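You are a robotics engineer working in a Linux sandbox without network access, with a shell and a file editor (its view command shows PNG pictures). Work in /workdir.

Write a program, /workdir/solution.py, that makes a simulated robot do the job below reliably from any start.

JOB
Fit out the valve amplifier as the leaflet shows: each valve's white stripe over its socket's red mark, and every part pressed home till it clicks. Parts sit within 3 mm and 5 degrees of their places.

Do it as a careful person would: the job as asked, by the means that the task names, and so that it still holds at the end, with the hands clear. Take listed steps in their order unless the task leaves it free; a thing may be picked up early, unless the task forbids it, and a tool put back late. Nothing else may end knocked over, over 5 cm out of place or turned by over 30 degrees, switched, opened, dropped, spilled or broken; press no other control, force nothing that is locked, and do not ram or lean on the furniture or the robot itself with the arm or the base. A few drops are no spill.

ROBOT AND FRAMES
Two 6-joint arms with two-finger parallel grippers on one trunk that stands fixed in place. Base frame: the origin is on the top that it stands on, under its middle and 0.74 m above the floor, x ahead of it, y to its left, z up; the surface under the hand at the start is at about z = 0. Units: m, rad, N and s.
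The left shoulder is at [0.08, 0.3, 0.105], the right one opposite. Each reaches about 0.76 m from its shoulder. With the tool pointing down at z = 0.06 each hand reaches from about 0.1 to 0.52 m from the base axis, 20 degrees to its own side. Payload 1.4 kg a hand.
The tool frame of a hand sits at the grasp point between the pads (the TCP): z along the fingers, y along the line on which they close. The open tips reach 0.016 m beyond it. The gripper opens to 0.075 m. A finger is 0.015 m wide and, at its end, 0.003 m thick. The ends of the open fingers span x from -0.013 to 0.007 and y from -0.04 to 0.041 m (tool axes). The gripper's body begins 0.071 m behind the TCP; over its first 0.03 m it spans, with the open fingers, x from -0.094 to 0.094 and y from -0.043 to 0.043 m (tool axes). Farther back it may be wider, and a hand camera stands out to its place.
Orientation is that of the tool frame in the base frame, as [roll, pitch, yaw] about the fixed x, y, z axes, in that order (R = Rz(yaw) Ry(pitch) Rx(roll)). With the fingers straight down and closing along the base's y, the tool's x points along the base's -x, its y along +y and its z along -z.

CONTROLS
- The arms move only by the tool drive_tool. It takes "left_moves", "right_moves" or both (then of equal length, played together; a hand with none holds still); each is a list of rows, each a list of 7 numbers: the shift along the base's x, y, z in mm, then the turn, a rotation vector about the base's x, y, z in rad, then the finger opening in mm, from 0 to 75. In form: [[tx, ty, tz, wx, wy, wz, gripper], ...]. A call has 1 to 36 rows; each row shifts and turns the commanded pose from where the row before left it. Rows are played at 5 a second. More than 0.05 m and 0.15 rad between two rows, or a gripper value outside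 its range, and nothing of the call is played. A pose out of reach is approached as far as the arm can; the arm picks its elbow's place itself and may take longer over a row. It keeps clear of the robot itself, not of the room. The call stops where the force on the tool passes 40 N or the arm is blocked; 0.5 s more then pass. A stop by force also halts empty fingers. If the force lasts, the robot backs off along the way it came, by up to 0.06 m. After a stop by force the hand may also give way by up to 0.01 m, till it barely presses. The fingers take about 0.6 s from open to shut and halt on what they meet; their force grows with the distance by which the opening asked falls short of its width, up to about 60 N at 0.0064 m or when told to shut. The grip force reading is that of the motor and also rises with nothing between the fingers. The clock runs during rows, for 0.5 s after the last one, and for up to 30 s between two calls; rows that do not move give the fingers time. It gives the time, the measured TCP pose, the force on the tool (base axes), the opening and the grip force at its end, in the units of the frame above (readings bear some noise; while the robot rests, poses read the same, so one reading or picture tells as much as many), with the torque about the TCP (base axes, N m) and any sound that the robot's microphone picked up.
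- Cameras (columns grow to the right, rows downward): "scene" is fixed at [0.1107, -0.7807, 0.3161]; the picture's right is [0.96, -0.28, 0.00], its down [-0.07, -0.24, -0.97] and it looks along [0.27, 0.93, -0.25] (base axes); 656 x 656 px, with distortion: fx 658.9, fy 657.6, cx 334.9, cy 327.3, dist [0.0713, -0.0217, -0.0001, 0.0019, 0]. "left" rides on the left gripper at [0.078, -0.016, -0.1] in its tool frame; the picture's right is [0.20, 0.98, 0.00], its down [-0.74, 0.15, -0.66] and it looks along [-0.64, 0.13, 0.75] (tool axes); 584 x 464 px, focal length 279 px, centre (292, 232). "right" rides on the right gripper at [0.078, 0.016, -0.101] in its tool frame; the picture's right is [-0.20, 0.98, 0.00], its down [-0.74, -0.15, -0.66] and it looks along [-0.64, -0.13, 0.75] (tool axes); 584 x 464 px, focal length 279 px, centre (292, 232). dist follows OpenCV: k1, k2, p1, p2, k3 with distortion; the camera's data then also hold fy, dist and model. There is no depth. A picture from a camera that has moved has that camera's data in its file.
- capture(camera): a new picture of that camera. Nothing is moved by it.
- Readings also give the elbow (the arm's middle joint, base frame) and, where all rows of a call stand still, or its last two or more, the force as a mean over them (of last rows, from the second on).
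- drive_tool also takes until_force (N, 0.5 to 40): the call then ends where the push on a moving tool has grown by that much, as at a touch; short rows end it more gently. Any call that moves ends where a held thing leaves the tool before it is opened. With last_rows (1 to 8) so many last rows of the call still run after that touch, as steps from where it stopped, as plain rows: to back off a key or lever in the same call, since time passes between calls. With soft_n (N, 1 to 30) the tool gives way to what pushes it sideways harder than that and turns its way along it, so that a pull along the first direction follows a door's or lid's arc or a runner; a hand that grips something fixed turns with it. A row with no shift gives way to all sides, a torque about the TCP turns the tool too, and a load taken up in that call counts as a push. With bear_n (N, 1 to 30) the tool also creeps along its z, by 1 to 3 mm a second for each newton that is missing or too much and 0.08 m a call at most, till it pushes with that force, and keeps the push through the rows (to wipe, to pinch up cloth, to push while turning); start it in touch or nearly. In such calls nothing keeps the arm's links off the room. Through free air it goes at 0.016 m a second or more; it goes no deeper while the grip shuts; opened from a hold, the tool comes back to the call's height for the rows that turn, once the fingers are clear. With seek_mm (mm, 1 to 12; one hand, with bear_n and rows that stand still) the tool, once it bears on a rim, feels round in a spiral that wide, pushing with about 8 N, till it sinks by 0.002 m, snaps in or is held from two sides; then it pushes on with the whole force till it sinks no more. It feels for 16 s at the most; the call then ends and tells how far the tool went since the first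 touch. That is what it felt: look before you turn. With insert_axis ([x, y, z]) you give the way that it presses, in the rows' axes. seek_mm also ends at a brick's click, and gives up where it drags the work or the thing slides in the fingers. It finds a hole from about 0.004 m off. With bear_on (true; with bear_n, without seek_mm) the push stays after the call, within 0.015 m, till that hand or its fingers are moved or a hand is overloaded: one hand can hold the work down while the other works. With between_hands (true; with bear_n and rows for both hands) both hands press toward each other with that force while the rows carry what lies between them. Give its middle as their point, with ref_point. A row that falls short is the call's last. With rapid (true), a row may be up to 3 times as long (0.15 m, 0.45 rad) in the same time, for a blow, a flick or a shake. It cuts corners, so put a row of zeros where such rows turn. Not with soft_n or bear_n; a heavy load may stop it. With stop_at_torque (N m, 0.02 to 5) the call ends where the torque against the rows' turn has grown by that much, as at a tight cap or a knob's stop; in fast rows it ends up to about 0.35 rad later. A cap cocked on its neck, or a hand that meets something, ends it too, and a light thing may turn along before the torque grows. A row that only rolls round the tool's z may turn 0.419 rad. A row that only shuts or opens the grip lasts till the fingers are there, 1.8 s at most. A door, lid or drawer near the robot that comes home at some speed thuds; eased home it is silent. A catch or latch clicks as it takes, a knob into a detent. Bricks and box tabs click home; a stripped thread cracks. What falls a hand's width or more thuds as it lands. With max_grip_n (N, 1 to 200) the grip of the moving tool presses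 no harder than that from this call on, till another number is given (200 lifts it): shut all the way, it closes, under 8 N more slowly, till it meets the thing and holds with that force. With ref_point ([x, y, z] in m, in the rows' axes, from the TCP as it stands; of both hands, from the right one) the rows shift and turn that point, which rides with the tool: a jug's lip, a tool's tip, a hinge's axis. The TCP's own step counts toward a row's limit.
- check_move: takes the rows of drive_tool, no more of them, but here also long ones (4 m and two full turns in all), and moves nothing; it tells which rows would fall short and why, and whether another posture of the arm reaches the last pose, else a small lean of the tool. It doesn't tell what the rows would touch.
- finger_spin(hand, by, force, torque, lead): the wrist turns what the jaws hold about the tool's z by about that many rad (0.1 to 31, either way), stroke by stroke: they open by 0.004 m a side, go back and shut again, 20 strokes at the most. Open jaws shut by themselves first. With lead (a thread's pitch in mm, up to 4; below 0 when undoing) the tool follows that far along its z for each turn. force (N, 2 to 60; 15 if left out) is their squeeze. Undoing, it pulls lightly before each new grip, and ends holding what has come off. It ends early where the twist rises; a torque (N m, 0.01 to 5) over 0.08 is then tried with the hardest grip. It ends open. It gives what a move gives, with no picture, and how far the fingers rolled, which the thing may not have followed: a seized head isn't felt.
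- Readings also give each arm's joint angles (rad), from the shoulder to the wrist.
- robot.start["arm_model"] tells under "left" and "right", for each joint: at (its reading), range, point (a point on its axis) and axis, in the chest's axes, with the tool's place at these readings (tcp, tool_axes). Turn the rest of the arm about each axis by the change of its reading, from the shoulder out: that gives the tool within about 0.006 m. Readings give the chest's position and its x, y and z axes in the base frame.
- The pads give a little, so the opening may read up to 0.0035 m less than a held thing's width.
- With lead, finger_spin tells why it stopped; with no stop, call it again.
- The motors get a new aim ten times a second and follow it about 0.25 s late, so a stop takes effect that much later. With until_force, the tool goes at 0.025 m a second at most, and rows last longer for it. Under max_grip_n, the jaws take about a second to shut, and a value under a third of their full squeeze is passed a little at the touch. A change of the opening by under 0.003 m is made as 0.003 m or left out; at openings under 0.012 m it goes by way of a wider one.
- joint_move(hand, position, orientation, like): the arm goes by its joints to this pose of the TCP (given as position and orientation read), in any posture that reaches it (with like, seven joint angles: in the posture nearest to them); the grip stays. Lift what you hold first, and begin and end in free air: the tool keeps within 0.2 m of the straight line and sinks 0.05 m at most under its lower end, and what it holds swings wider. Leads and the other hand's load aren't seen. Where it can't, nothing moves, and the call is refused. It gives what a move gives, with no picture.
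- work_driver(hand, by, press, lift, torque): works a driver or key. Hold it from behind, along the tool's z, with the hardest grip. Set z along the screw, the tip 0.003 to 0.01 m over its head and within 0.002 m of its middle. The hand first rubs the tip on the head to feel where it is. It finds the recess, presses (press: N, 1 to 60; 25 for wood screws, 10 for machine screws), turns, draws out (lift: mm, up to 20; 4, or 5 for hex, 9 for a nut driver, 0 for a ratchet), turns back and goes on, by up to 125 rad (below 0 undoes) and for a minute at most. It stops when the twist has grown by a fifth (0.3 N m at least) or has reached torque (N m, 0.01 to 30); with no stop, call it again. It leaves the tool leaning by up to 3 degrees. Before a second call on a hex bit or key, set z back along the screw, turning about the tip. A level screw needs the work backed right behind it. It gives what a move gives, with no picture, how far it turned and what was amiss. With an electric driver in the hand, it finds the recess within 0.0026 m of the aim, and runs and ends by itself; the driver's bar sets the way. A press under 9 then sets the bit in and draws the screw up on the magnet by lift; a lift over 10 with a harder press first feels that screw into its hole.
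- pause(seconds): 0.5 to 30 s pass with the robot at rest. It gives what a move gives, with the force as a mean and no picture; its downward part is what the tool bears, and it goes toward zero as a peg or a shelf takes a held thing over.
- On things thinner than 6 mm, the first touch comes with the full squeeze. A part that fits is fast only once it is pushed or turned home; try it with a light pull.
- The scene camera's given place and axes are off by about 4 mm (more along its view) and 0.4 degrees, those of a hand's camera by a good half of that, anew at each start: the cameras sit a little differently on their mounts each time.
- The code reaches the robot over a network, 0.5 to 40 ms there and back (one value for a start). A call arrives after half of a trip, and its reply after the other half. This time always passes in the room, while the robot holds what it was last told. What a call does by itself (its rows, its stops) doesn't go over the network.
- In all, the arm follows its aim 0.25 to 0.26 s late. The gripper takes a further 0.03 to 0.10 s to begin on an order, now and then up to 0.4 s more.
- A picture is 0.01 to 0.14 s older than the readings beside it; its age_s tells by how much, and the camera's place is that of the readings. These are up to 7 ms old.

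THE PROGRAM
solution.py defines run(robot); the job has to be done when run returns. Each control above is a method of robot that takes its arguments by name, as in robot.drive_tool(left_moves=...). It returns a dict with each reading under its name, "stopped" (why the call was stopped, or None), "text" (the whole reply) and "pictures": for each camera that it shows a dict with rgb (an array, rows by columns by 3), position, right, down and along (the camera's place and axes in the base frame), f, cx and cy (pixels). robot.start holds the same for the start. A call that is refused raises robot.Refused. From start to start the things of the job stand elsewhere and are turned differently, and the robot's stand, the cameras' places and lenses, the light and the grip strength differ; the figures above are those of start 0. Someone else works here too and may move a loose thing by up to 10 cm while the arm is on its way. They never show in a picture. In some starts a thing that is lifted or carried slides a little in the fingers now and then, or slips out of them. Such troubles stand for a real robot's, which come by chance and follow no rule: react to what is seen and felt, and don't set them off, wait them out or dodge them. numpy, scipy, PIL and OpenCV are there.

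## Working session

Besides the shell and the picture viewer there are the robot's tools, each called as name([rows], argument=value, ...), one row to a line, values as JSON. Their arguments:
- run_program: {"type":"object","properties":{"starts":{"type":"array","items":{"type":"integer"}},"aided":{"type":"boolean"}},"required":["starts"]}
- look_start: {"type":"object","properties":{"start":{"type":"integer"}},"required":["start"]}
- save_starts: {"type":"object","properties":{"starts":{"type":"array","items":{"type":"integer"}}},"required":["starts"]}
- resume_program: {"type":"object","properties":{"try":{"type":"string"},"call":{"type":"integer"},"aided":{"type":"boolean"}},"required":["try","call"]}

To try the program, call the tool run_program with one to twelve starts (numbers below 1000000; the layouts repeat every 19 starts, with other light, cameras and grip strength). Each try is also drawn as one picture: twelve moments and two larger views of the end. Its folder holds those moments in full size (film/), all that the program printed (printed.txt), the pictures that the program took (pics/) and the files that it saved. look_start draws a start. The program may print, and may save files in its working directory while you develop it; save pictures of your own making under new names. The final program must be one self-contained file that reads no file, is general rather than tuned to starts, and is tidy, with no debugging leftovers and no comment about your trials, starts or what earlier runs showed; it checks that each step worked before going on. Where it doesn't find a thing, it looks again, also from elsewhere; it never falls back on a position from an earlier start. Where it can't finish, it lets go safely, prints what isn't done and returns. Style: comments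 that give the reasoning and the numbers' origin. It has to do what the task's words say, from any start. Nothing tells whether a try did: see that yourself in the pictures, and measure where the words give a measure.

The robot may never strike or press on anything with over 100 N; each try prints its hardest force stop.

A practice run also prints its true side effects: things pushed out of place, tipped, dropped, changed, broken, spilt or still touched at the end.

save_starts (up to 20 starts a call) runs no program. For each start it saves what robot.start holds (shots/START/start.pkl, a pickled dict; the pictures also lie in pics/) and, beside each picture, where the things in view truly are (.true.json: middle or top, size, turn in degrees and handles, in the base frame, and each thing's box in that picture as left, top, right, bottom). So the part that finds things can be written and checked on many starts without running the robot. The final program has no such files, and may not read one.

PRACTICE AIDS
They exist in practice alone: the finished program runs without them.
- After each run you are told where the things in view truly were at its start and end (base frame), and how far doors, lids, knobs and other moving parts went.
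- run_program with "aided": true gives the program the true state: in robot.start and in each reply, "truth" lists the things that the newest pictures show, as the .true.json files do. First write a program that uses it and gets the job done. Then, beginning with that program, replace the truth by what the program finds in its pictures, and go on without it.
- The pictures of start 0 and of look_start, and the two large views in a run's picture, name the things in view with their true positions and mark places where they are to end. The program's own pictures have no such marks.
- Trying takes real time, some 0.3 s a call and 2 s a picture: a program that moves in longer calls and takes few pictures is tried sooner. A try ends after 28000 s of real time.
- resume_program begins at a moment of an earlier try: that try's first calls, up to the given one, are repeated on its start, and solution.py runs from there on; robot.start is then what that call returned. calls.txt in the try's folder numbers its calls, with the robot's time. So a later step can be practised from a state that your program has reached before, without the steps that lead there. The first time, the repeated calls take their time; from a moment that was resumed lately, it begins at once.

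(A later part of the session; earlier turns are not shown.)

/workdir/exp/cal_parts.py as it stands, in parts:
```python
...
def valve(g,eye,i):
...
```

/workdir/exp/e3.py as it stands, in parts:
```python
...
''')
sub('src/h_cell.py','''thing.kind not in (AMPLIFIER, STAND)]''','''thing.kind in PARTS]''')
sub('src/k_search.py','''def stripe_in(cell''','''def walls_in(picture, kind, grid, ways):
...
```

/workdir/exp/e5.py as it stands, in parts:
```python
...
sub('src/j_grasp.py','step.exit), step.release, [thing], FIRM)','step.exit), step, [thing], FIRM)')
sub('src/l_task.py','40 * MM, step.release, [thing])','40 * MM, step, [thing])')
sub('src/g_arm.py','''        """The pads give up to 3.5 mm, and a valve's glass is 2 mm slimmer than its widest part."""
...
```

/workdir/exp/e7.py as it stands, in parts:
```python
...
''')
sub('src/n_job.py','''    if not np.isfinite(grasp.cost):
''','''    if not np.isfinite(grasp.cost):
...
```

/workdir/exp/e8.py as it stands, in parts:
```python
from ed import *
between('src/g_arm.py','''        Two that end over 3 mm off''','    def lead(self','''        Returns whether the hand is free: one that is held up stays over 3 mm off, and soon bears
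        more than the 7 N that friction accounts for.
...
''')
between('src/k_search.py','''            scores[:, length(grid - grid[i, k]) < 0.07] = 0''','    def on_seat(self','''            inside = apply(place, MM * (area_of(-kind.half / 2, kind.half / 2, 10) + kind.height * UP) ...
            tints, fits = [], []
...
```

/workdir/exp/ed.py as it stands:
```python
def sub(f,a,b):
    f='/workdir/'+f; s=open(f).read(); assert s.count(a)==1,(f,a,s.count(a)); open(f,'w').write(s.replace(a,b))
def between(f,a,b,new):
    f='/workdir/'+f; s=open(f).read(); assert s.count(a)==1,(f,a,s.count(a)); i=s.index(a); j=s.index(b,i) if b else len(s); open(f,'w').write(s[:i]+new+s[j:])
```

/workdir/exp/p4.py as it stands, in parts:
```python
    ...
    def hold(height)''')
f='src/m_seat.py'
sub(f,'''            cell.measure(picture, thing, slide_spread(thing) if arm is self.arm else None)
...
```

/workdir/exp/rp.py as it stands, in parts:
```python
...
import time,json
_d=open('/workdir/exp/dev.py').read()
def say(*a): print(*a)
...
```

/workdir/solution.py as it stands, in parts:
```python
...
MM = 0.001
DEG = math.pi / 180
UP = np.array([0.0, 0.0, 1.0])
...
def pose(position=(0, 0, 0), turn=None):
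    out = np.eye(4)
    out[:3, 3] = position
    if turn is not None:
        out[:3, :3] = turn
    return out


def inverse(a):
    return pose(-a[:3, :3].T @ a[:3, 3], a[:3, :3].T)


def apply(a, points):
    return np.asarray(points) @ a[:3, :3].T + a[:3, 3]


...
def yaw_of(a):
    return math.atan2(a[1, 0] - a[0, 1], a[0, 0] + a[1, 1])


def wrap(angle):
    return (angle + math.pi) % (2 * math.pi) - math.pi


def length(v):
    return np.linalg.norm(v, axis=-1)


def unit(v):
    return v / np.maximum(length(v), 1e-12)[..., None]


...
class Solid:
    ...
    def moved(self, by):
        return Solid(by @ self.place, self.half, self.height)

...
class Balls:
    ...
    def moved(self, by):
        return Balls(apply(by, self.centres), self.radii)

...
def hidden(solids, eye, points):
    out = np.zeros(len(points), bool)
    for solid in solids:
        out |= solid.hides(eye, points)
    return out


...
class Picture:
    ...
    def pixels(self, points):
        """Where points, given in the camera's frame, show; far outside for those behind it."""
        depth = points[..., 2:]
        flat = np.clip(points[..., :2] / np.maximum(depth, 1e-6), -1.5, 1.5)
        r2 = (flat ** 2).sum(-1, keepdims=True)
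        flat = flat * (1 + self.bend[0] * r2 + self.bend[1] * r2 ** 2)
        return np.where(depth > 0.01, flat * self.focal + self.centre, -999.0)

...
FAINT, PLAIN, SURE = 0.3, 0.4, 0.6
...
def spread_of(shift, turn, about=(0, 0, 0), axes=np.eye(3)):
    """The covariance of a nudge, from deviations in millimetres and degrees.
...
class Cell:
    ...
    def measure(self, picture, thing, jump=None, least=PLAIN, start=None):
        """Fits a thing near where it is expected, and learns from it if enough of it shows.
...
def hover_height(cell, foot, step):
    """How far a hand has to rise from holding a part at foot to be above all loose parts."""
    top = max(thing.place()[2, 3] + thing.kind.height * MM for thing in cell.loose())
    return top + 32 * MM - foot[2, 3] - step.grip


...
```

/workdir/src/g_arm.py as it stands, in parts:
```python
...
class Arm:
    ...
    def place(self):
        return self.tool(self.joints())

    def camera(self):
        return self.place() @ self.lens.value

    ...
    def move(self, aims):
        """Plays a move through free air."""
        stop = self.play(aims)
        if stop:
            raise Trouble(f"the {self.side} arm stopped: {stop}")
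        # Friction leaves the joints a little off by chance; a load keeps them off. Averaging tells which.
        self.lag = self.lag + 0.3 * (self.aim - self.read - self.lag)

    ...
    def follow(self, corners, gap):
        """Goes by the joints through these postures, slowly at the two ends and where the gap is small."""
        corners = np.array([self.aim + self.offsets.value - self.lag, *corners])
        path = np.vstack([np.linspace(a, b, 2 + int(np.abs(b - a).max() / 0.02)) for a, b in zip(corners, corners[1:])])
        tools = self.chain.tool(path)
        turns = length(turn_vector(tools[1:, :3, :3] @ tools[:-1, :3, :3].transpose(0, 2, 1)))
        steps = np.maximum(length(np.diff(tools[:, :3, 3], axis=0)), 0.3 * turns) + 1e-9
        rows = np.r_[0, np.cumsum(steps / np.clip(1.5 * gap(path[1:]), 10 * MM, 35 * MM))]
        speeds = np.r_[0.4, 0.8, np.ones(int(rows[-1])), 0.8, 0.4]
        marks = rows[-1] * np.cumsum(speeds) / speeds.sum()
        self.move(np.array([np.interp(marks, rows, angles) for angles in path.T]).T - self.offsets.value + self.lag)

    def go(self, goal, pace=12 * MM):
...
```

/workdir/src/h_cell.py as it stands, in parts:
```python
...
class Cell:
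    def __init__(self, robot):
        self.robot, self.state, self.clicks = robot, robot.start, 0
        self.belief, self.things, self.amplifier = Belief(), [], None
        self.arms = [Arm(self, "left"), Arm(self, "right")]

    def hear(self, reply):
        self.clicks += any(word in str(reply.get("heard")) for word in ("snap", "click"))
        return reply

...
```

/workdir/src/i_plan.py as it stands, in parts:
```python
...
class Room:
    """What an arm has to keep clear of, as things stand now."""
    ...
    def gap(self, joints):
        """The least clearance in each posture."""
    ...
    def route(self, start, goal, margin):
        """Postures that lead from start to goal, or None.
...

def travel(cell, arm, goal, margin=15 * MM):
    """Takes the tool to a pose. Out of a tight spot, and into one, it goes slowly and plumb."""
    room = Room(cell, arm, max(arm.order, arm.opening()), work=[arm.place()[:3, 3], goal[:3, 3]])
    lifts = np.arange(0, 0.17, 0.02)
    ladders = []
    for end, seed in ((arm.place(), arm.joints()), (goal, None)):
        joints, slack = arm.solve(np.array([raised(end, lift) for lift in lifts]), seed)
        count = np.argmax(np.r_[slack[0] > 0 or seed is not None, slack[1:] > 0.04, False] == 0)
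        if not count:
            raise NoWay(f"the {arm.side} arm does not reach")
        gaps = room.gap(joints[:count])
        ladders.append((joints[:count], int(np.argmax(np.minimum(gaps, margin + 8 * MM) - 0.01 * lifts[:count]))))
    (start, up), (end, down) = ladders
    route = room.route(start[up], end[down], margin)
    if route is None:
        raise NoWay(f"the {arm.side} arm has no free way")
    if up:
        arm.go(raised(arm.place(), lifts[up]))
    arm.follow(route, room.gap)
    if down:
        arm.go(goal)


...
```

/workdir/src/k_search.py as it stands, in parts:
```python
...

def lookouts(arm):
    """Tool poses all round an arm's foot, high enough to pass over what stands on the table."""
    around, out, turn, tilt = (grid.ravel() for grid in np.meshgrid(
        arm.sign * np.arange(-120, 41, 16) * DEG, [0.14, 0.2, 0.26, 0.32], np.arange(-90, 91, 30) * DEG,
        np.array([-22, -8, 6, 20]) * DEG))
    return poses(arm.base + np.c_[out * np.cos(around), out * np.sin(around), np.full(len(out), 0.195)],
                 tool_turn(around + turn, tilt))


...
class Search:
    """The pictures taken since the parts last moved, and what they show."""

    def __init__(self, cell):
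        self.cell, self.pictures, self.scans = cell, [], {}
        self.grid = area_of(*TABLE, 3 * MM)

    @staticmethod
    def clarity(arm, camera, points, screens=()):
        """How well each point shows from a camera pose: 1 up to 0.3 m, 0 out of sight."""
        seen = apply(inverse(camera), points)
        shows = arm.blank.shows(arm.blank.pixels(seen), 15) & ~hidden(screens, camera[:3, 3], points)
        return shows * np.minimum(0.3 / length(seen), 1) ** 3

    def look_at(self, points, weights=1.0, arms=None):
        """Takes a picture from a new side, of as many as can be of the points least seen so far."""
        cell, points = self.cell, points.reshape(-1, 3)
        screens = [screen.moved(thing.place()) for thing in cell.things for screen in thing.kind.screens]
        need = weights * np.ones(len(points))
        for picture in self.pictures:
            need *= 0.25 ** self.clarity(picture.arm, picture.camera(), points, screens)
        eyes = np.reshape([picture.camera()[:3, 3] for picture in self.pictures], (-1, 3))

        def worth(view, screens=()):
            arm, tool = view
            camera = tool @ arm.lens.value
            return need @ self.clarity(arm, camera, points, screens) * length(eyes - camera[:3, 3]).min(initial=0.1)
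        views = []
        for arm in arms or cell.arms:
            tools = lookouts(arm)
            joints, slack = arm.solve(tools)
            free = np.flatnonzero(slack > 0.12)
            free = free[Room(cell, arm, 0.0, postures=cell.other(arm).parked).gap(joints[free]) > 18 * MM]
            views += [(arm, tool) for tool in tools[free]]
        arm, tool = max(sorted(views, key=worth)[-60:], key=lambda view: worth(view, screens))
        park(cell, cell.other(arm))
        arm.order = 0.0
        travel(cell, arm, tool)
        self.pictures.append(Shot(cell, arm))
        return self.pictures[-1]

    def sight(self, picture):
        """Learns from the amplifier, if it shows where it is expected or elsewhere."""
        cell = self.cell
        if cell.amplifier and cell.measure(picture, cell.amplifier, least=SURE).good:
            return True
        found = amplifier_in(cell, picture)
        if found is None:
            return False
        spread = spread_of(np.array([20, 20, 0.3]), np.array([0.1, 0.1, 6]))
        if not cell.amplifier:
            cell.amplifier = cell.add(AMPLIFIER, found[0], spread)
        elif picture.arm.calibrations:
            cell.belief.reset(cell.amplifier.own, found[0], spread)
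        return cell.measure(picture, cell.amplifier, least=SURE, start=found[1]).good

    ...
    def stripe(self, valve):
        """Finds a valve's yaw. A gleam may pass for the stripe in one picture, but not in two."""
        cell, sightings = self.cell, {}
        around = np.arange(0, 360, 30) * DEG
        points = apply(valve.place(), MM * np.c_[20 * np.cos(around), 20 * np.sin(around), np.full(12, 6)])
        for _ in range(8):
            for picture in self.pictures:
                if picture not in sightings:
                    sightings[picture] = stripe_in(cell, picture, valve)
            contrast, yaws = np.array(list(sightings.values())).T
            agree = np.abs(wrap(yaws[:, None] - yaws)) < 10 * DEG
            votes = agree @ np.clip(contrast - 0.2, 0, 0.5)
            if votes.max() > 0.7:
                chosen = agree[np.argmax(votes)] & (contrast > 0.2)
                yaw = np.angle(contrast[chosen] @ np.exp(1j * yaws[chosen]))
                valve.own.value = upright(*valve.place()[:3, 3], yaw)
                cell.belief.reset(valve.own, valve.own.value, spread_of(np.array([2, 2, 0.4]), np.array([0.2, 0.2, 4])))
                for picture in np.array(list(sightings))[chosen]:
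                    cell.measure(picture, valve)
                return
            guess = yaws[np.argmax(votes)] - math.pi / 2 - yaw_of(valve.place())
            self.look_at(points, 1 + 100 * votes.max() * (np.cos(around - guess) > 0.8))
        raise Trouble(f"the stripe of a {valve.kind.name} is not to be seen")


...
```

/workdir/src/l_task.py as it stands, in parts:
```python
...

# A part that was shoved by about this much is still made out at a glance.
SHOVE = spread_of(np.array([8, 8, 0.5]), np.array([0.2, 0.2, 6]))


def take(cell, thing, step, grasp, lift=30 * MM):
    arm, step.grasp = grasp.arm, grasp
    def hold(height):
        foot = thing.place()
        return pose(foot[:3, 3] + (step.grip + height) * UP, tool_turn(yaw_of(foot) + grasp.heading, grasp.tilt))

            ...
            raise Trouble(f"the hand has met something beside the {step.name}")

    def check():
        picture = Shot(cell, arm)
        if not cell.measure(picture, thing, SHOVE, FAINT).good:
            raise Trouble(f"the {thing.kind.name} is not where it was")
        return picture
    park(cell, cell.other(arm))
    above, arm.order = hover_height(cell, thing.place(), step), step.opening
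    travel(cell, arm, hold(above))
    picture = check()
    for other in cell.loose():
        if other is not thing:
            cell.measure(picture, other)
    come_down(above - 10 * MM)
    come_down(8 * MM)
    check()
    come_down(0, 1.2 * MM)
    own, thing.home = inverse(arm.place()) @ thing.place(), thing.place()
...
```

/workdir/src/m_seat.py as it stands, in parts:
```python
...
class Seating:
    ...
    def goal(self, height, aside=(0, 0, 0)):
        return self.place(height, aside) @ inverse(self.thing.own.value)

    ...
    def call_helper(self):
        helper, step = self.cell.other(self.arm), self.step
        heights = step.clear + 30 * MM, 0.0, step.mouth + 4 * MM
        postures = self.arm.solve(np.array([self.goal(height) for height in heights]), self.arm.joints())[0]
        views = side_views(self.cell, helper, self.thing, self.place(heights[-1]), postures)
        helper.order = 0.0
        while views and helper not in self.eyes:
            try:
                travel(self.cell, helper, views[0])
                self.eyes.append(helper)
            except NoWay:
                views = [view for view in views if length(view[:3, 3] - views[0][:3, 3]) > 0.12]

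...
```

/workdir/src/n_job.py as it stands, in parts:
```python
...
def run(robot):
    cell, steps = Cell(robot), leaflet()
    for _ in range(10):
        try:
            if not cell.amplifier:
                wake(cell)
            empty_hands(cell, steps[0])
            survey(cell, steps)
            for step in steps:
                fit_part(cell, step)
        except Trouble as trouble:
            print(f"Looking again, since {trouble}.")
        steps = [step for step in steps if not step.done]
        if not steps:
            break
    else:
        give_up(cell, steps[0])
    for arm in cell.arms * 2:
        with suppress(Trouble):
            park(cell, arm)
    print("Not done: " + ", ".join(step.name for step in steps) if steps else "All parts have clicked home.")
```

View /workdir/tmp/a.png

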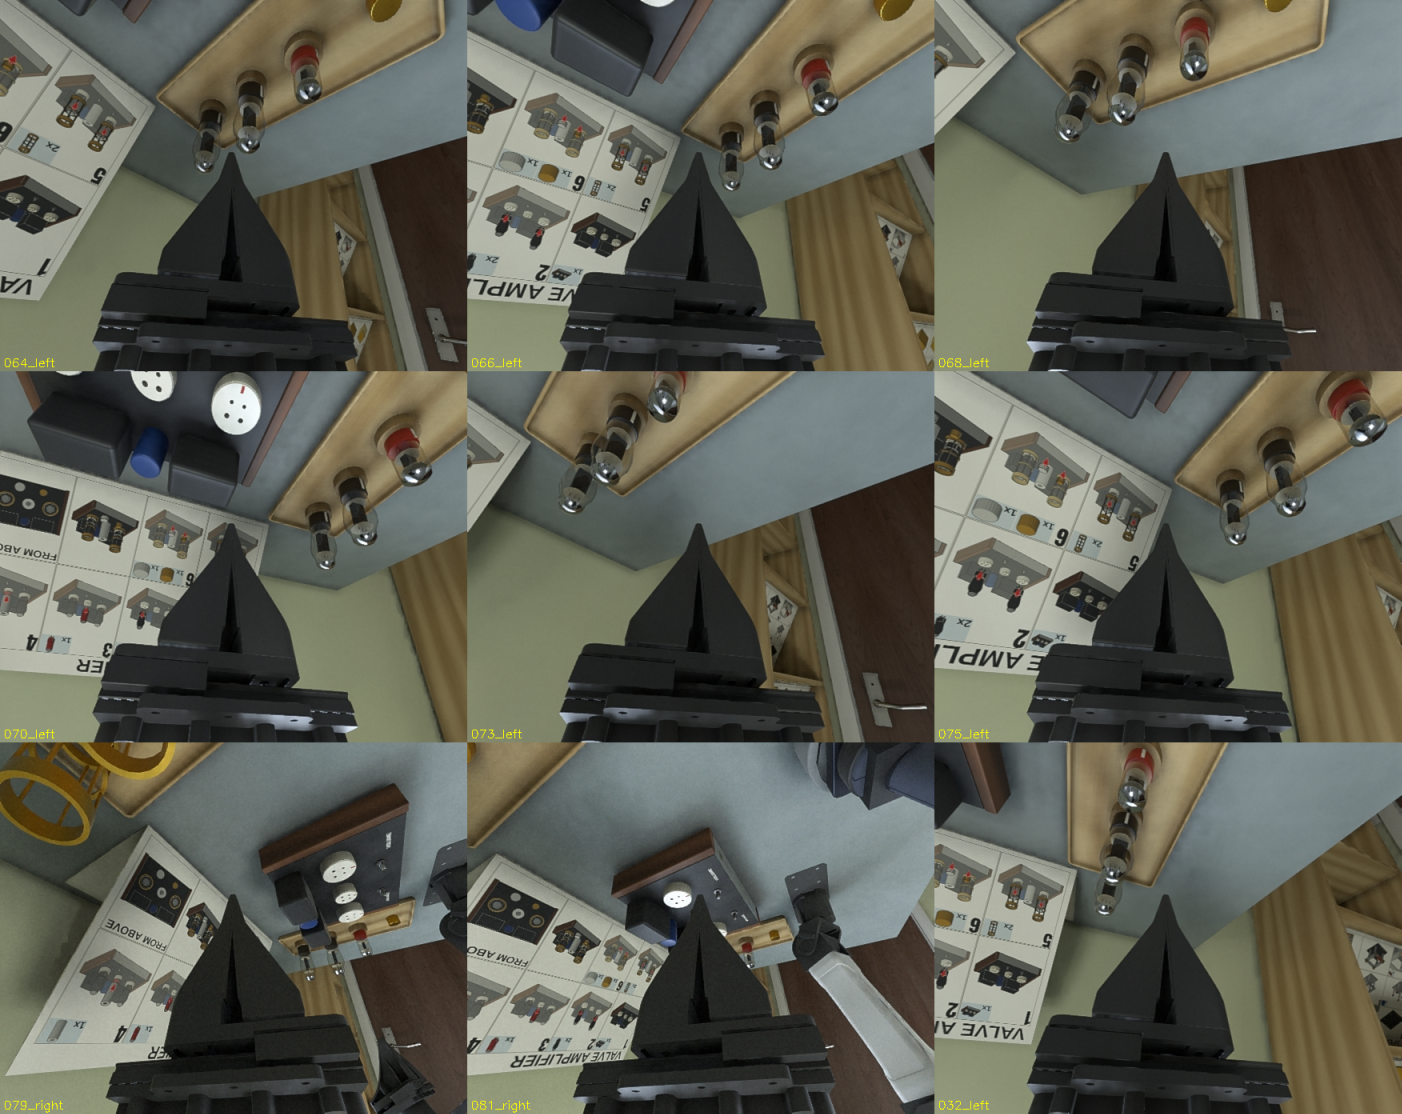

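```bash
cd /workdir/exp && cat > /tmp/e.py <<'EOF'
import sys; sys.path.insert(0,'/workdir/exp')
from ed import *
# 1: fingers keep their opening till the hand is in the clear
sub('src/i_plan.py','''def travel(cell, arm, goal, margin=15 * MM):
    """Takes the tool to a pose. Out of a tight spot, and into one, it goes slowly and plumb."""
    room = Room(cell, arm, max(arm.order, arm.opening()), work=[arm.place()[:3, 3], goal[:3, 3]])
''','''def travel(cell, arm, goal, opening=None, margin=15 * MM):
    """Takes the tool to a pose. Out of a tight spot, and into one, it goes slowly and plumb."""
    opening = arm.order if opening is None else opening
    room = Room(cell, arm, max(opening, arm.opening()), work=[arm.place()[:3, 3], goal[:3, 3]])
''')
sub('src/i_plan.py','''    arm.follow(route, room.gap)
    if down:''','''    if opening != arm.order:
        # The fingers may still straddle a part, so they keep their opening till they are in the clear.
        tight = np.argmax(np.r_[room.gap(route)[:-1] > 12 * MM, True])
        if tight:
            arm.follow(route[:tight], room.gap)
        arm.order, route = opening, route[tight:]
    arm.follow(route, room.gap)
    if down:''')
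sub('src/k_search.py','''        arm.order = 0.0
        travel(cell, arm, tool)
''','''        travel(cell, arm, tool, opening=0.0)
''')
sub('src/l_task.py','''    above, arm.order = hover_height(cell, thing.place(), step), step.opening
    travel(cell, arm, hold(above))
''','''    above = hover_height(cell, thing.place(), step)
    travel(cell, arm, hold(above), step.opening)
''')
sub('src/m_seat.py','''        helper.order = 0.0
''','')
sub('src/m_seat.py','travel(self.cell, helper, views[0])','travel(self.cell, helper, views[0], opening=0.0)')
# 2: a shoved amplifier
sub('src/l_task.py','''# A part that was shoved by about this much is still made out at a glance.
SHOVE = spread_of(np.array([8, 8, 0.5]), np.array([0.2, 0.2, 6]))


''','')
sub('src/k_search.py','''

def lookouts(arm):''','''# A thing that was shoved by about this much is still made out at a glance.
SHOVE = spread_of(np.array([8, 8, 0.5]), np.array([0.2, 0.2, 6]))


def lookouts(arm):''')
sub('src/k_search.py','if cell.amplifier and cell.measure(picture, cell.amplifier, least=SURE).good:','if cell.amplifier and cell.measure(picture, cell.amplifier, SHOVE, SURE).good:')
# 3: aims within the joints' ranges
sub('src/g_arm.py','''        self.move(np.array([np.interp(marks, rows, angles) for angles in path.T]).T - self.offsets.value + self.lag)
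''','''        aims = np.array([np.interp(marks, rows, angles) for angles in path.T]).T - self.offsets.value + self.lag
        self.move(np.clip(aims, *(self.chain.range + [0.01, -0.01]).T))
''')
# 4: views that face the stripe
between('src/k_search.py','''    @staticmethod
    def clarity(''','''        eyes = np.reshape''','''    def look_at(self, points, weights=1.0, arms=None, faces=None):
        """Takes a picture from a new side, of as many as can be of the points least seen so far.

        Points on a wall have faces, the ways from which they can be seen.
        """
        cell, points = self.cell, points.reshape(-1, 3)

        def clarity(arm, camera, screens):
            """How well each point shows from a camera pose: 1 up to 0.3 m, 0 out of sight."""
            seen = apply(inverse(camera), points)
            shows = arm.blank.shows(arm.blank.pixels(seen), 15) & ~hidden(screens, camera[:3, 3], points)
            if faces is not None:
                shows &= (faces * unit(camera[:3, 3] - points)).sum(1) > 0.35
            return shows * np.minimum(0.3 / length(seen), 1) ** 3
        screens = [screen.moved(thing.place()) for thing in cell.things for screen in thing.kind.screens]
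        need = weights * np.ones(len(points))
        for picture in self.pictures:
            need *= 0.25 ** clarity(picture.arm, picture.camera(), screens)
''')
sub('src/k_search.py','need @ self.clarity(arm, camera, points, screens)','need @ clarity(arm, camera, screens)')
sub('src/k_search.py','''        """Finds a valve's yaw. A gleam may pass for the stripe in one picture, but not in two."""
        cell, sightings = self.cell, {}
        around = np.arange(0, 360, 30) * DEG
        points = apply(valve.place(), MM * np.c_[20 * np.cos(around), 20 * np.sin(around), np.full(12, 6)])
        for _ in range(8):
''','''        """Finds a valve's yaw. A gleam may pass for the stripe in one picture, but not in two. One
        clear sighting has to do where the hands get no second view of that side."""
        cell, sightings = self.cell, {}
        around = np.arange(0, 360, 15) * DEG
        faces = np.c_[np.sin(around), -np.cos(around), np.zeros(len(around))]
        points = valve.place()[:3, 3] + MM * (valve.kind.radius * faces + 6 * UP)
        for looks in range(10):
''')
sub('src/k_search.py','if votes.max() > 0.7:','if votes.max() > (0.7 if looks < 5 else 0.45):')
sub('src/k_search.py','''            guess = yaws[np.argmax(votes)] - math.pi / 2 - yaw_of(valve.place())
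            self.look_at(points, 1 + 100 * votes.max() * (np.cos(around - guess) > 0.8))
''','''            likely = np.abs(wrap(around - yaws[np.argmax(votes)])) < 20 * DEG
            self.look_at(points, 1 + 100 * votes.max() * likely, faces=faces)
''')
EOF
python3 /tmp/e.py && cd /workdir && grep -n "clarity\|SHOVE\|\.order" src/*.py && python3 exp/build.py && awk 'length>120' solution.py; python3 -m pyflakes solution.py 2>/dev/null | head
```

```text
src/g_arm.py:47:        self.order, self.load, self.calibrations = WIDE_OPEN, None, 0
src/g_arm.py:113:        rows = [[*map(float, np.r_[row[:3] / MM, row[3:]]), self.order / MM]
src/g_arm.py:232:        self.order = opening
src/i_plan.py:127:    opening = arm.order if opening is None else opening
src/i_plan.py:144:    if opening != arm.order:
src/i_plan.py:149:        arm.order, route = opening, route[tight:]
src/k_search.py:13:SHOVE = spread_of(np.array([8, 8, 0.5]), np.array([0.2, 0.2, 6]))
src/k_search.py:116:        def clarity(arm, camera, screens):
src/k_search.py:126:            need *= 0.25 ** clarity(picture.arm, picture.camera(), screens)
src/k_search.py:132:            return need @ clarity(arm, camera, screens) * length(eyes - camera[:3, 3]).min(initial=0.1)
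src/k_search.py:149:        if cell.amplifier and cell.measure(picture, cell.amplifier, SHOVE, SURE).good:
src/l_task.py:42:        if not cell.measure(picture, thing, SHOVE, FAINT).good:
src/l_task.py:113:    cell.measure(Shot(cell, grasp.arm), valve, SHOVE)
src/l_task.py:147:        cell.measure(Shot(cell, grasp.arm), thing, SHOVE)
```

```bash
cd /workdir && cat > /tmp/g.py <<'EOF'
import glob,re,collections
import numpy as np
# false sightings of the stripe in logged runs: compare with the final agreed yaw
rows=[]
for f in sorted(glob.glob('runs/0[34]*_start*/log.txt')):
    L=open(f).read().split('\n'); cur=[]
    for l in L:
        m=re.match(r'\s+stripe #(\d+) (\w+) (-?\d+) ([\d.]+) (-?\d+)',l)
        if m: cur.append((float(m[4]),float(m[5])))
        elif cur and l.startswith('  see') and ' val ' in l and '| T' in l:
            t=float(l.split('] ')[-1].split()[0])
            for c,y in cur: rows.append((c,abs((y-t+180)%360-180),f))
            cur=[]
a=np.array([r[:2] for r in rows]); print(len(a))
bad=a[:,1]>12
print('false:',np.sort(a[bad,0])[::-1][:20]); print('true quantiles',np.quantile(a[~bad,0],[.05,.25,.5,.75]))
EOF
python3 /tmp/g.py
```

```text
454
false: [0.62 0.54 0.4  0.4  0.39 0.37 0.3  0.3  0.29 0.25 0.24 0.23 0.16 0.16
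 0.16 0.14 0.12 0.12 0.1 ]
true quantiles [0.19  0.825 1.48  1.82 ]
```

```bash
cd /workdir/exp && cat > /tmp/e.py <<'EOF'
import sys; sys.path.insert(0,'/workdir/exp')
from ed import *
sub('src/k_search.py','(0.7 if looks < 5 else 0.45)','(0.7 if looks < 5 else 0.48)')
sub('src/h_cell.py','self.robot, self.state, self.clicks = robot, robot.start, 0','self.robot, self.state, self.clicks, self.popped = robot, robot.start, 0, False')
sub('src/h_cell.py','''        self.clicks += any(word in str(reply.get("heard")) for word in ("snap", "click"))
''','''        heard = str(reply.get("heard"))
        self.clicks += "snap" in heard or "click" in heard
        self.popped |= "pop" in heard
''')
sub('src/n_job.py','''if steps else "All parts have clicked home.")
''','''if steps else "All parts have clicked home.")
    if cell.popped:
        print("A fitted part was heard to pop loose again, so it may not be home.")
''')
EOF
python3 /tmp/e.py && cd /workdir && python3 exp/build.py exp/dev.py && grep -rh -o "'heard': [^}]*" runs/042*/log.txt | sort | uniq -c; cat exp/sum.py
```

```text
      1 'heard': 'pop'
     36 'heard': 'snap'
      1 'heard': 'snap', 'stopped in row 5 (left hand)': 'the arm was blocked; the commanded pose is now the measured one'
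      1 'heard': 'snap', 'stopped in row 5 (right hand)': 'the arm was blocked; the commanded pose is now the measured one'
import sys,glob,re
for d in sorted(glob.glob(f'/workdir/runs/{sys.argv[1]}*')):
    L=open(d+'/log.txt').read().split('\n'); out=[]; rims=0; n=0
    for l in L:
        if l.startswith('====='):
            out.append('|'+l.split()[1][:3]+'@'+str(n))
        elif l.startswith('== take'): out.append(l.split()[2][0]+'t'+l.split()[6])
        elif l.startswith('   rim'): rims+=1
        elif l.startswith('   in'): out.append('r%d'%rims); rims=0
        elif l.startswith('== amp'): out.append('A' if 'None' not in l else 'a?')
        elif l.startswith('=='): out.append('<'+l[3:110 if 'TROUBLE' in l else 16]+'>')
        m=re.match(r'  #(\d+)',l)
        if m:
            n=int(m.group(1))
            if 'snap' in l: out.append('*')
            elif '{' in l: out.append('#%d'%n+l[l.index('{'):][:70])
    print(d.split('/')[-1],'L%d'%(int(d.split('start')[1])%19),' '.join(out)); print()
```

run_program(starts=[212,1008,224,225,226,227], aided=true)

```text
start 212: the program ran to its end; ended at 781 s after 394 calls; force stops 0; side effects: none; picture: runs/043_start212/film.png
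truly, at the start (base frame, m): valve amplifier middle [0.391, 0.152, 0.048], turned 80.0 degrees; large valve middle [0.454, 0.404, 0.059], turned -89.0 degrees; large valve middle [0.384, 0.403, 0.059], turned -89.0 degrees; small valve middle [0.314, 0.401, 0.044], turned -89.0 degrees; shield can middle [0.308, -0.174, 0.047], turned -92.0 degrees; valve guard middle [0.463, -0.179, 0.062], turned -92.0 degrees; valve guard middle [0.383, -0.176, 0.062], turned -92.0 degrees; volume knob middle [0.237, -0.204, 0.014], turned -82.0 degrees; balance knob middle [0.239, 0.399, 0.014], turned -89.0 degrees; teal t-shirt middle [0.369, -0.432, 0.05], its own corners (two of the hem, then the upper outer ends) [[0.326, -0.53, 0.006], [0.345, -0.498, 0.005], [0.409, -0.528, 0.035], [0.394, -0.528, 0.008]], the middle of its top edge [0.391, -0.373, 0.083], 12% lying open; washing basket middle [0.375, -0.428, 0.035], turned 180.0 degrees; guard tray middle [0.353, -0.175, 0.007], turned -92.0 degrees; valve tray middle [0.349, 0.402, 0.01], turned -89.0 degrees
truly, at the end (base frame, m): valve amplifier middle [0.391, 0.152, 0.048], turned 80.0 degrees; large valve middle [0.407, 0.219, 0.102], turned 80.0 degrees; large valve middle [0.384, 0.084, 0.102], turned 80.0 degrees; small valve middle [0.395, 0.151, 0.087], turned 80.0 degrees; shield can middle [0.395, 0.152, 0.089], turned -57.0 degrees; valve guard middle [0.407, 0.219, 0.104], turned -34.0 degrees; valve guard middle [0.384, 0.085, 0.104], turned -113.0 degrees; volume knob middle [0.453, 0.178, 0.059], turned 82.0 degrees; teal t-shirt middle [0.369, -0.432, 0.05], its own corners (two of the hem, then the upper outer ends) [[0.326, -0.53, 0.006], [0.345, -0.498, 0.005], [0.409, -0.528, 0.035],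 [0.394, -0.528, 0.008]], the middle of its top edge [0.391, -0.373, 0.083], 12% lying open; washing basket middle [0.375, -0.428, 0.035], turned 180.0 degrees; valve tray middle [0.349, 0.401, 0.01], turned -89.0 degrees; guard tray middle [0.353, -0.175, 0.007], turned -92.0 degrees
All parts have clicked home.

start 1008: the program ran to its end; ended at 686 s after 334 calls; force stops 0; side effects: none; picture: runs/043_start1008/film.png
truly, at the start (base frame, m): valve amplifier middle [0.246, 0.15, 0.048], turned -90.0 degrees; large valve middle [0.371, 0.4, 0.059], turned -89.0 degrees; large valve middle [0.301, 0.399, 0.059], turned -89.0 degrees; small valve middle [0.231, 0.398, 0.044], turned -89.0 degrees; shield can middle [0.245, -0.171, 0.047], turned -88.0 degrees; valve guard middle [0.4, -0.167, 0.062], turned -88.0 degrees; valve guard middle [0.32, -0.169, 0.062], turned -88.0 degrees; volume knob middle [-0.036, -0.147, 0.01], turned 61.0 degrees; balance knob middle [0.156, 0.397, 0.014], turned -89.0 degrees; teal t-shirt middle [0.269, -0.432, 0.05], its own corners (two of the hem, then the upper outer ends) [[0.226, -0.53, 0.006], [0.245, -0.498, 0.005], [0.309, -0.528, 0.035], [0.294, -0.528, 0.008]], the middle of its top edge [0.291, -0.373, 0.083], 12% lying open; guard tray middle [0.29, -0.17, 0.007], turned -88.0 degrees; washing basket middle [0.275, -0.428, 0.035], turned 180.0 degrees; valve tray middle [0.266, 0.399, 0.01], turned -89.0 degrees; amplifier leaflet middle [0.529, 0.132, 0.133], turned -91.0 degrees
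truly, at the end (base frame, m): valve amplifier middle [0.246, 0.15, 0.048], turned -90.0 degrees; large valve middle [0.243, 0.082, 0.102], turned -90.0 degrees; large valve middle [0.242, 0.218, 0.102], turned -90.0 degrees; shield can middle [0.242, 0.15, 0.089], turned 1.0 degrees; valve guard middle [0.243, 0.082, 0.104], turned -49.0 degrees; valve guard middle [0.242, 0.218, 0.104], turned -29.0 degrees; volume knob middle [0.191, 0.114, 0.059], turned 17.0 degrees; balance knob middle [0.19, 0.186, 0.059], turned 131.0 degrees; teal t-shirt middle [0.269, -0.432, 0.05], its own corners (two of the hem, then the upper outer ends) [[0.226, -0.53, 0.006], [0.245, -0.498, 0.005], [0.309, -0.528, 0.035], [0.294, -0.528, 0.008]], the middle of its top edge [0.291, -0.373, 0.083], 12% lying open; washing basket middle [0.275, -0.428, 0.035], turned 180.0 degrees; valve tray middle [0.266, 0.399, 0.01], turned -89.0 degrees; guard tray middle [0.29, -0.17, 0.007], turned -88.0 degrees; amplifier leaflet middle [0.529, 0.132, 0.133], turned -91.0 degrees
All parts have clicked home.

start 224: the program ran to its end; ended at 779 s after 371 calls; force stops 0; side effects: none; picture: runs/043_start224/film.png
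truly, at the start (base frame, m): valve amplifier middle [0.302, 0.128, 0.048], turned 142.0 degrees; large valve middle [0.461, 0.381, 0.059], turned -97.0 degrees; large valve middle [0.391, 0.389, 0.059], turned -97.0 degrees; small valve middle [0.322, 0.398, 0.044], turned -97.0 degrees; shield can middle [0.369, -0.186, 0.047], turned -88.0 degrees; valve guard middle [0.524, -0.18, 0.062], turned -88.0 degrees; valve guard middle [0.444, -0.183, 0.062], turned -88.0 degrees; volume knob middle [0.21, -0.176, 0.01], turned -144.0 degrees; balance knob middle [0.247, 0.408, 0.014], turned -97.0 degrees; teal t-shirt middle [0.369, -0.432, 0.05], its own corners (two of the hem, then the upper outer ends) [[0.326, -0.53, 0.006], [0.345, -0.498, 0.005], [0.409, -0.528, 0.035], [0.394, -0.528, 0.008]], the middle of its top edge [0.391, -0.373, 0.083], 12% lying open; guard tray middle [0.414, -0.184, 0.007], turned -88.0 degrees; washing basket middle [0.375, -0.428, 0.035], turned 180.0 degrees; valve tray middle [0.357, 0.394, 0.01], turned -97.0 degrees
truly, at the end (base frame, m): valve amplifier middle [0.302, 0.128, 0.048], turned 142.0 degrees; large valve middle [0.251, 0.173, 0.102], turned 142.0 degrees; large valve middle [0.358, 0.09, 0.102], turned 142.0 degrees; small valve middle [0.305, 0.132, 0.087], turned 142.0 degrees; shield can middle [0.305, 0.132, 0.089], turned -36.0 degrees; valve guard middle [0.251, 0.173, 0.104], turned -24.0 degrees; valve guard middle [0.358, 0.09, 0.104], turned -114.0 degrees; volume knob middle [0.308, 0.195, 0.059], turned -53.0 degrees; balance knob middle [0.365, 0.151, 0.059], turned -56.0 degrees; teal t-shirt middle [0.369, -0.432, 0.05], its own corners (two of the hem, then the upper outer ends) [[0.326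, -0.53, 0.006], [0.345, -0.498, 0.005], [0.409, -0.528, 0.035], [0.394, -0.528, 0.008]], the middle of its top edge [0.391, -0.373, 0.083], 12% lying open; washing basket middle [0.375, -0.428, 0.035], turned 180.0 degrees; valve tray middle [0.357, 0.394, 0.01], turned -97.0 degrees; guard tray middle [0.414, -0.184, 0.007], turned -88.0 degrees
Looking again, since the first guard has slid in the fingers.
Looking again, since the silver knob is not where it was.
All parts have clicked home.

start 225: the program ran to its end; ended at 710 s after 350 calls; force stops 0; side effects: none; picture: runs/043_start225/film.png
truly, at the start (base frame, m): valve amplifier middle [0.348, 0.042, 0.048], turned -34.0 degrees; large valve middle [0.464, 0.283, 0.059], turned -85.0 degrees; large valve middle [0.394, 0.277, 0.059], turned -85.0 degrees; small valve middle [0.324, 0.271, 0.044], turned -85.0 degrees; shield can middle [0.305, -0.215, 0.047], turned -84.0 degrees; valve guard middle [0.459, -0.198, 0.062], turned -84.0 degrees; valve guard middle [0.38, -0.207, 0.062], turned -84.0 degrees; volume knob middle [0.251, -0.271, 0.014], turned -65.0 degrees; balance knob middle [0.249, 0.265, 0.014], turned -85.0 degrees; valve tray middle [0.359, 0.274, 0.01], turned -85.0 degrees; guard tray middle [0.35, -0.21, 0.007], turned -84.0 degrees; teal t-shirt middle [0.369, -0.532, 0.05], its own corners (two of the hem, then the upper outer ends) [[0.326, -0.63, 0.006], [0.345, -0.598, 0.005], [0.409, -0.628, 0.035], [0.394, -0.628, 0.008]], the middle of its top edge [0.391, -0.473, 0.083], 12% lying open; washing basket middle [0.375, -0.528, 0.035], turned 180.0 degrees; amplifier leaflet middle [0.632, 0.042, 0.133], turned -89.0 degrees
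truly, at the end (base frame, m): valve amplifier middle [0.348, 0.042, 0.048], turned -34.0 degrees; large valve middle [0.401, 0.0, 0.102], turned -34.0 degrees; large valve middle [0.29, 0.077, 0.102], turned -34.0 degrees; small valve middle [0.346, 0.039, 0.087], turned -34.0 degrees; shield can middle [0.345, 0.039, 0.089], turned -29.0 degrees; valve guard middle [0.401, 0.0, 0.104], turned -87.0 degrees; valve guard middle [0.289, 0.077, 0.104], turned 12.0 degrees; volume knob middle [0.346, -0.025, 0.059], turned -171.0 degrees; balance knob middle [0.286, 0.016, 0.059], turned 141.0 degrees; teal t-shirt middle [0.369, -0.532, 0.05], its own corners (two of the hem, then the upper outer ends) [[0.326, -0.63, 0.006], [0.345, -0.598, 0.005], [0.409, -0.628, 0.035], [0.394, -0.628, 0.008]], the middle of its top edge [0.391, -0.473, 0.083], 12% lying open; washing basket middle [0.375, -0.528, 0.035], turned 180.0 degrees; valve tray middle [0.359, 0.274, 0.01], turned -85.0 degrees; guard tray middle [0.35, -0.21, 0.007], turned -84.0 degrees
All parts have clicked home.

start 226: the program ran to its end; ended at 877 s after 388 calls; force stops 0; side effects: none; picture: runs/043_start226/film.png
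truly, at the start (base frame, m): valve amplifier middle [0.351, -0.015, 0.048], turned -2.0 degrees; large valve middle [0.464, 0.259, 0.059], turned -90.0 degrees; large valve middle [0.394, 0.259, 0.059], turned -90.0 degrees; small valve middle [0.324, 0.259, 0.044], turned -90.0 degrees; shield can middle [0.323, -0.246, 0.047], turned -79.0 degrees; valve guard middle [0.476, -0.217, 0.062], turned -79.0 degrees; valve guard middle [0.397, -0.232, 0.062], turned -79.0 degrees; volume knob middle [0.217, -0.364, 0.01], turned -126.0 degrees; balance knob middle [0.249, 0.259, 0.014], turned -90.0 degrees; valve tray middle [0.359, 0.259, 0.01], turned -90.0 degrees; guard tray middle [0.368, -0.237, 0.007], turned -79.0 degrees; teal t-shirt middle [0.369, -0.532, 0.05], its own corners (two of the hem, then the upper outer ends) [[0.326, -0.63, 0.006], [0.345, -0.598, 0.005], [0.409, -0.628, 0.035], [0.394, -0.628, 0.008]], the middle of its top edge [0.391, -0.473, 0.083], 12% lying open; washing basket middle [0.375, -0.528, 0.035], turned 180.0 degrees; amplifier leaflet middle [0.625, 0.03, 0.133], turned -90.0 degrees
truly, at the end (base frame, m): valve amplifier middle [0.351, -0.015, 0.048], turned -2.0 degrees; large valve middle [0.283, -0.016, 0.102], turned -2.0 degrees; valve guard middle [0.419, -0.022, 0.104], turned -42.0 degrees; valve guard middle [0.283, -0.016, 0.104], turned -20.0 degrees; volume knob middle [0.367, -0.188, 0.018], turned 147.0 degrees; balance knob middle [0.313, -0.069, 0.059], turned -23.0 degrees; guard tray middle [0.368, -0.237, 0.007], turned -79.0 degrees; valve tray middle [0.358, 0.259, 0.01], turned -90.0 degrees; amplifier leaflet middle [0.625, 0.03, 0.133], turned -90.0 degrees; teal t-shirt middle [0.369,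 -0.532, 0.05], its own corners (two of the hem, then the upper outer ends) [[0.326, -0.63, 0.006], [0.345, -0.598, 0.005], [0.409, -0.628, 0.035], [0.394, -0.628, 0.008]], the middle of its top edge [0.391, -0.473, 0.083], 12% lying open; washing basket middle [0.375, -0.528, 0.035], turned 180.0 degrees
Looking again, since the shield can has slid in the fingers.
Looking again, since the silver knob has left the hand.
Looking again, since the silver knob has left the hand.
QUIT 'the silver knob is not where it was'

start 227: the program ran to its end; ended at 669 s after 346 calls; force stops 0; side effects: none; picture: runs/043_start227/film.png
truly, at the start (base frame, m): valve amplifier middle [0.342, 0.068, 0.048], turned -121.0 degrees; large valve middle [0.461, 0.309, 0.059], turned -89.0 degrees; large valve middle [0.391, 0.308, 0.059], turned -89.0 degrees; small valve middle [0.321, 0.307, 0.044], turned -89.0 degrees; shield can middle [0.326, -0.28, 0.047], turned -101.0 degrees; valve guard middle [0.478, -0.311, 0.062], turned -101.0 degrees; valve guard middle [0.4, -0.295, 0.062], turned -101.0 degrees; volume knob middle [0.245, -0.307, 0.014], turned -45.0 degrees; balance knob middle [0.246, 0.306, 0.014], turned -89.0 degrees; valve tray middle [0.356, 0.307, 0.01], turned -89.0 degrees; guard tray middle [0.37, -0.289, 0.007], turned -101.0 degrees; teal t-shirt middle [0.369, -0.532, 0.05], its own corners (two of the hem, then the upper outer ends) [[0.326, -0.63, 0.006], [0.345, -0.598, 0.005], [0.409, -0.628, 0.035], [0.394, -0.628, 0.008]], the middle of its top edge [0.391, -0.473, 0.083], 12% lying open; washing basket middle [0.375, -0.528, 0.035], turned 180.0 degrees; amplifier leaflet middle [0.625, 0.03, 0.133], turned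 -90.0 degrees
truly, at the end (base frame, m): valve amplifier middle [0.342, 0.068, 0.048], turned -121.0 degrees; large valve middle [0.304, 0.012, 0.102], turned -121.0 degrees; large valve middle [0.373, 0.128, 0.102], turned -121.0 degrees; shield can middle [0.339, 0.07, 0.089], turned -37.0 degrees; valve guard middle [0.304, 0.012, 0.104], turned -91.0 degrees; valve guard middle [0.373, 0.128, 0.104], turned -64.0 degrees; volume knob middle [0.275, 0.066, 0.059], turned 94.0 degrees; balance knob middle [0.312, 0.128, 0.059], turned 110.0 degrees; teal t-shirt middle [0.369, -0.532, 0.05], its own corners (two of the hem, then the upper outer ends) [[0.326, -0.63, 0.006], [0.345, -0.598, 0.005], [0.409, -0.628, 0.035], [0.394, -0.628, 0.008]], the middle of its top edge [0.391, -0.473, 0.083], 12% lying open; valve tray middle [0.355, 0.307, 0.01], turned -89.0 degrees; guard tray middle [0.37, -0.289, 0.007], turned -101.0 degrees; washing basket middle [0.375, -0.528, 0.035], turned 180.0 degrees
All parts have clicked home.
```

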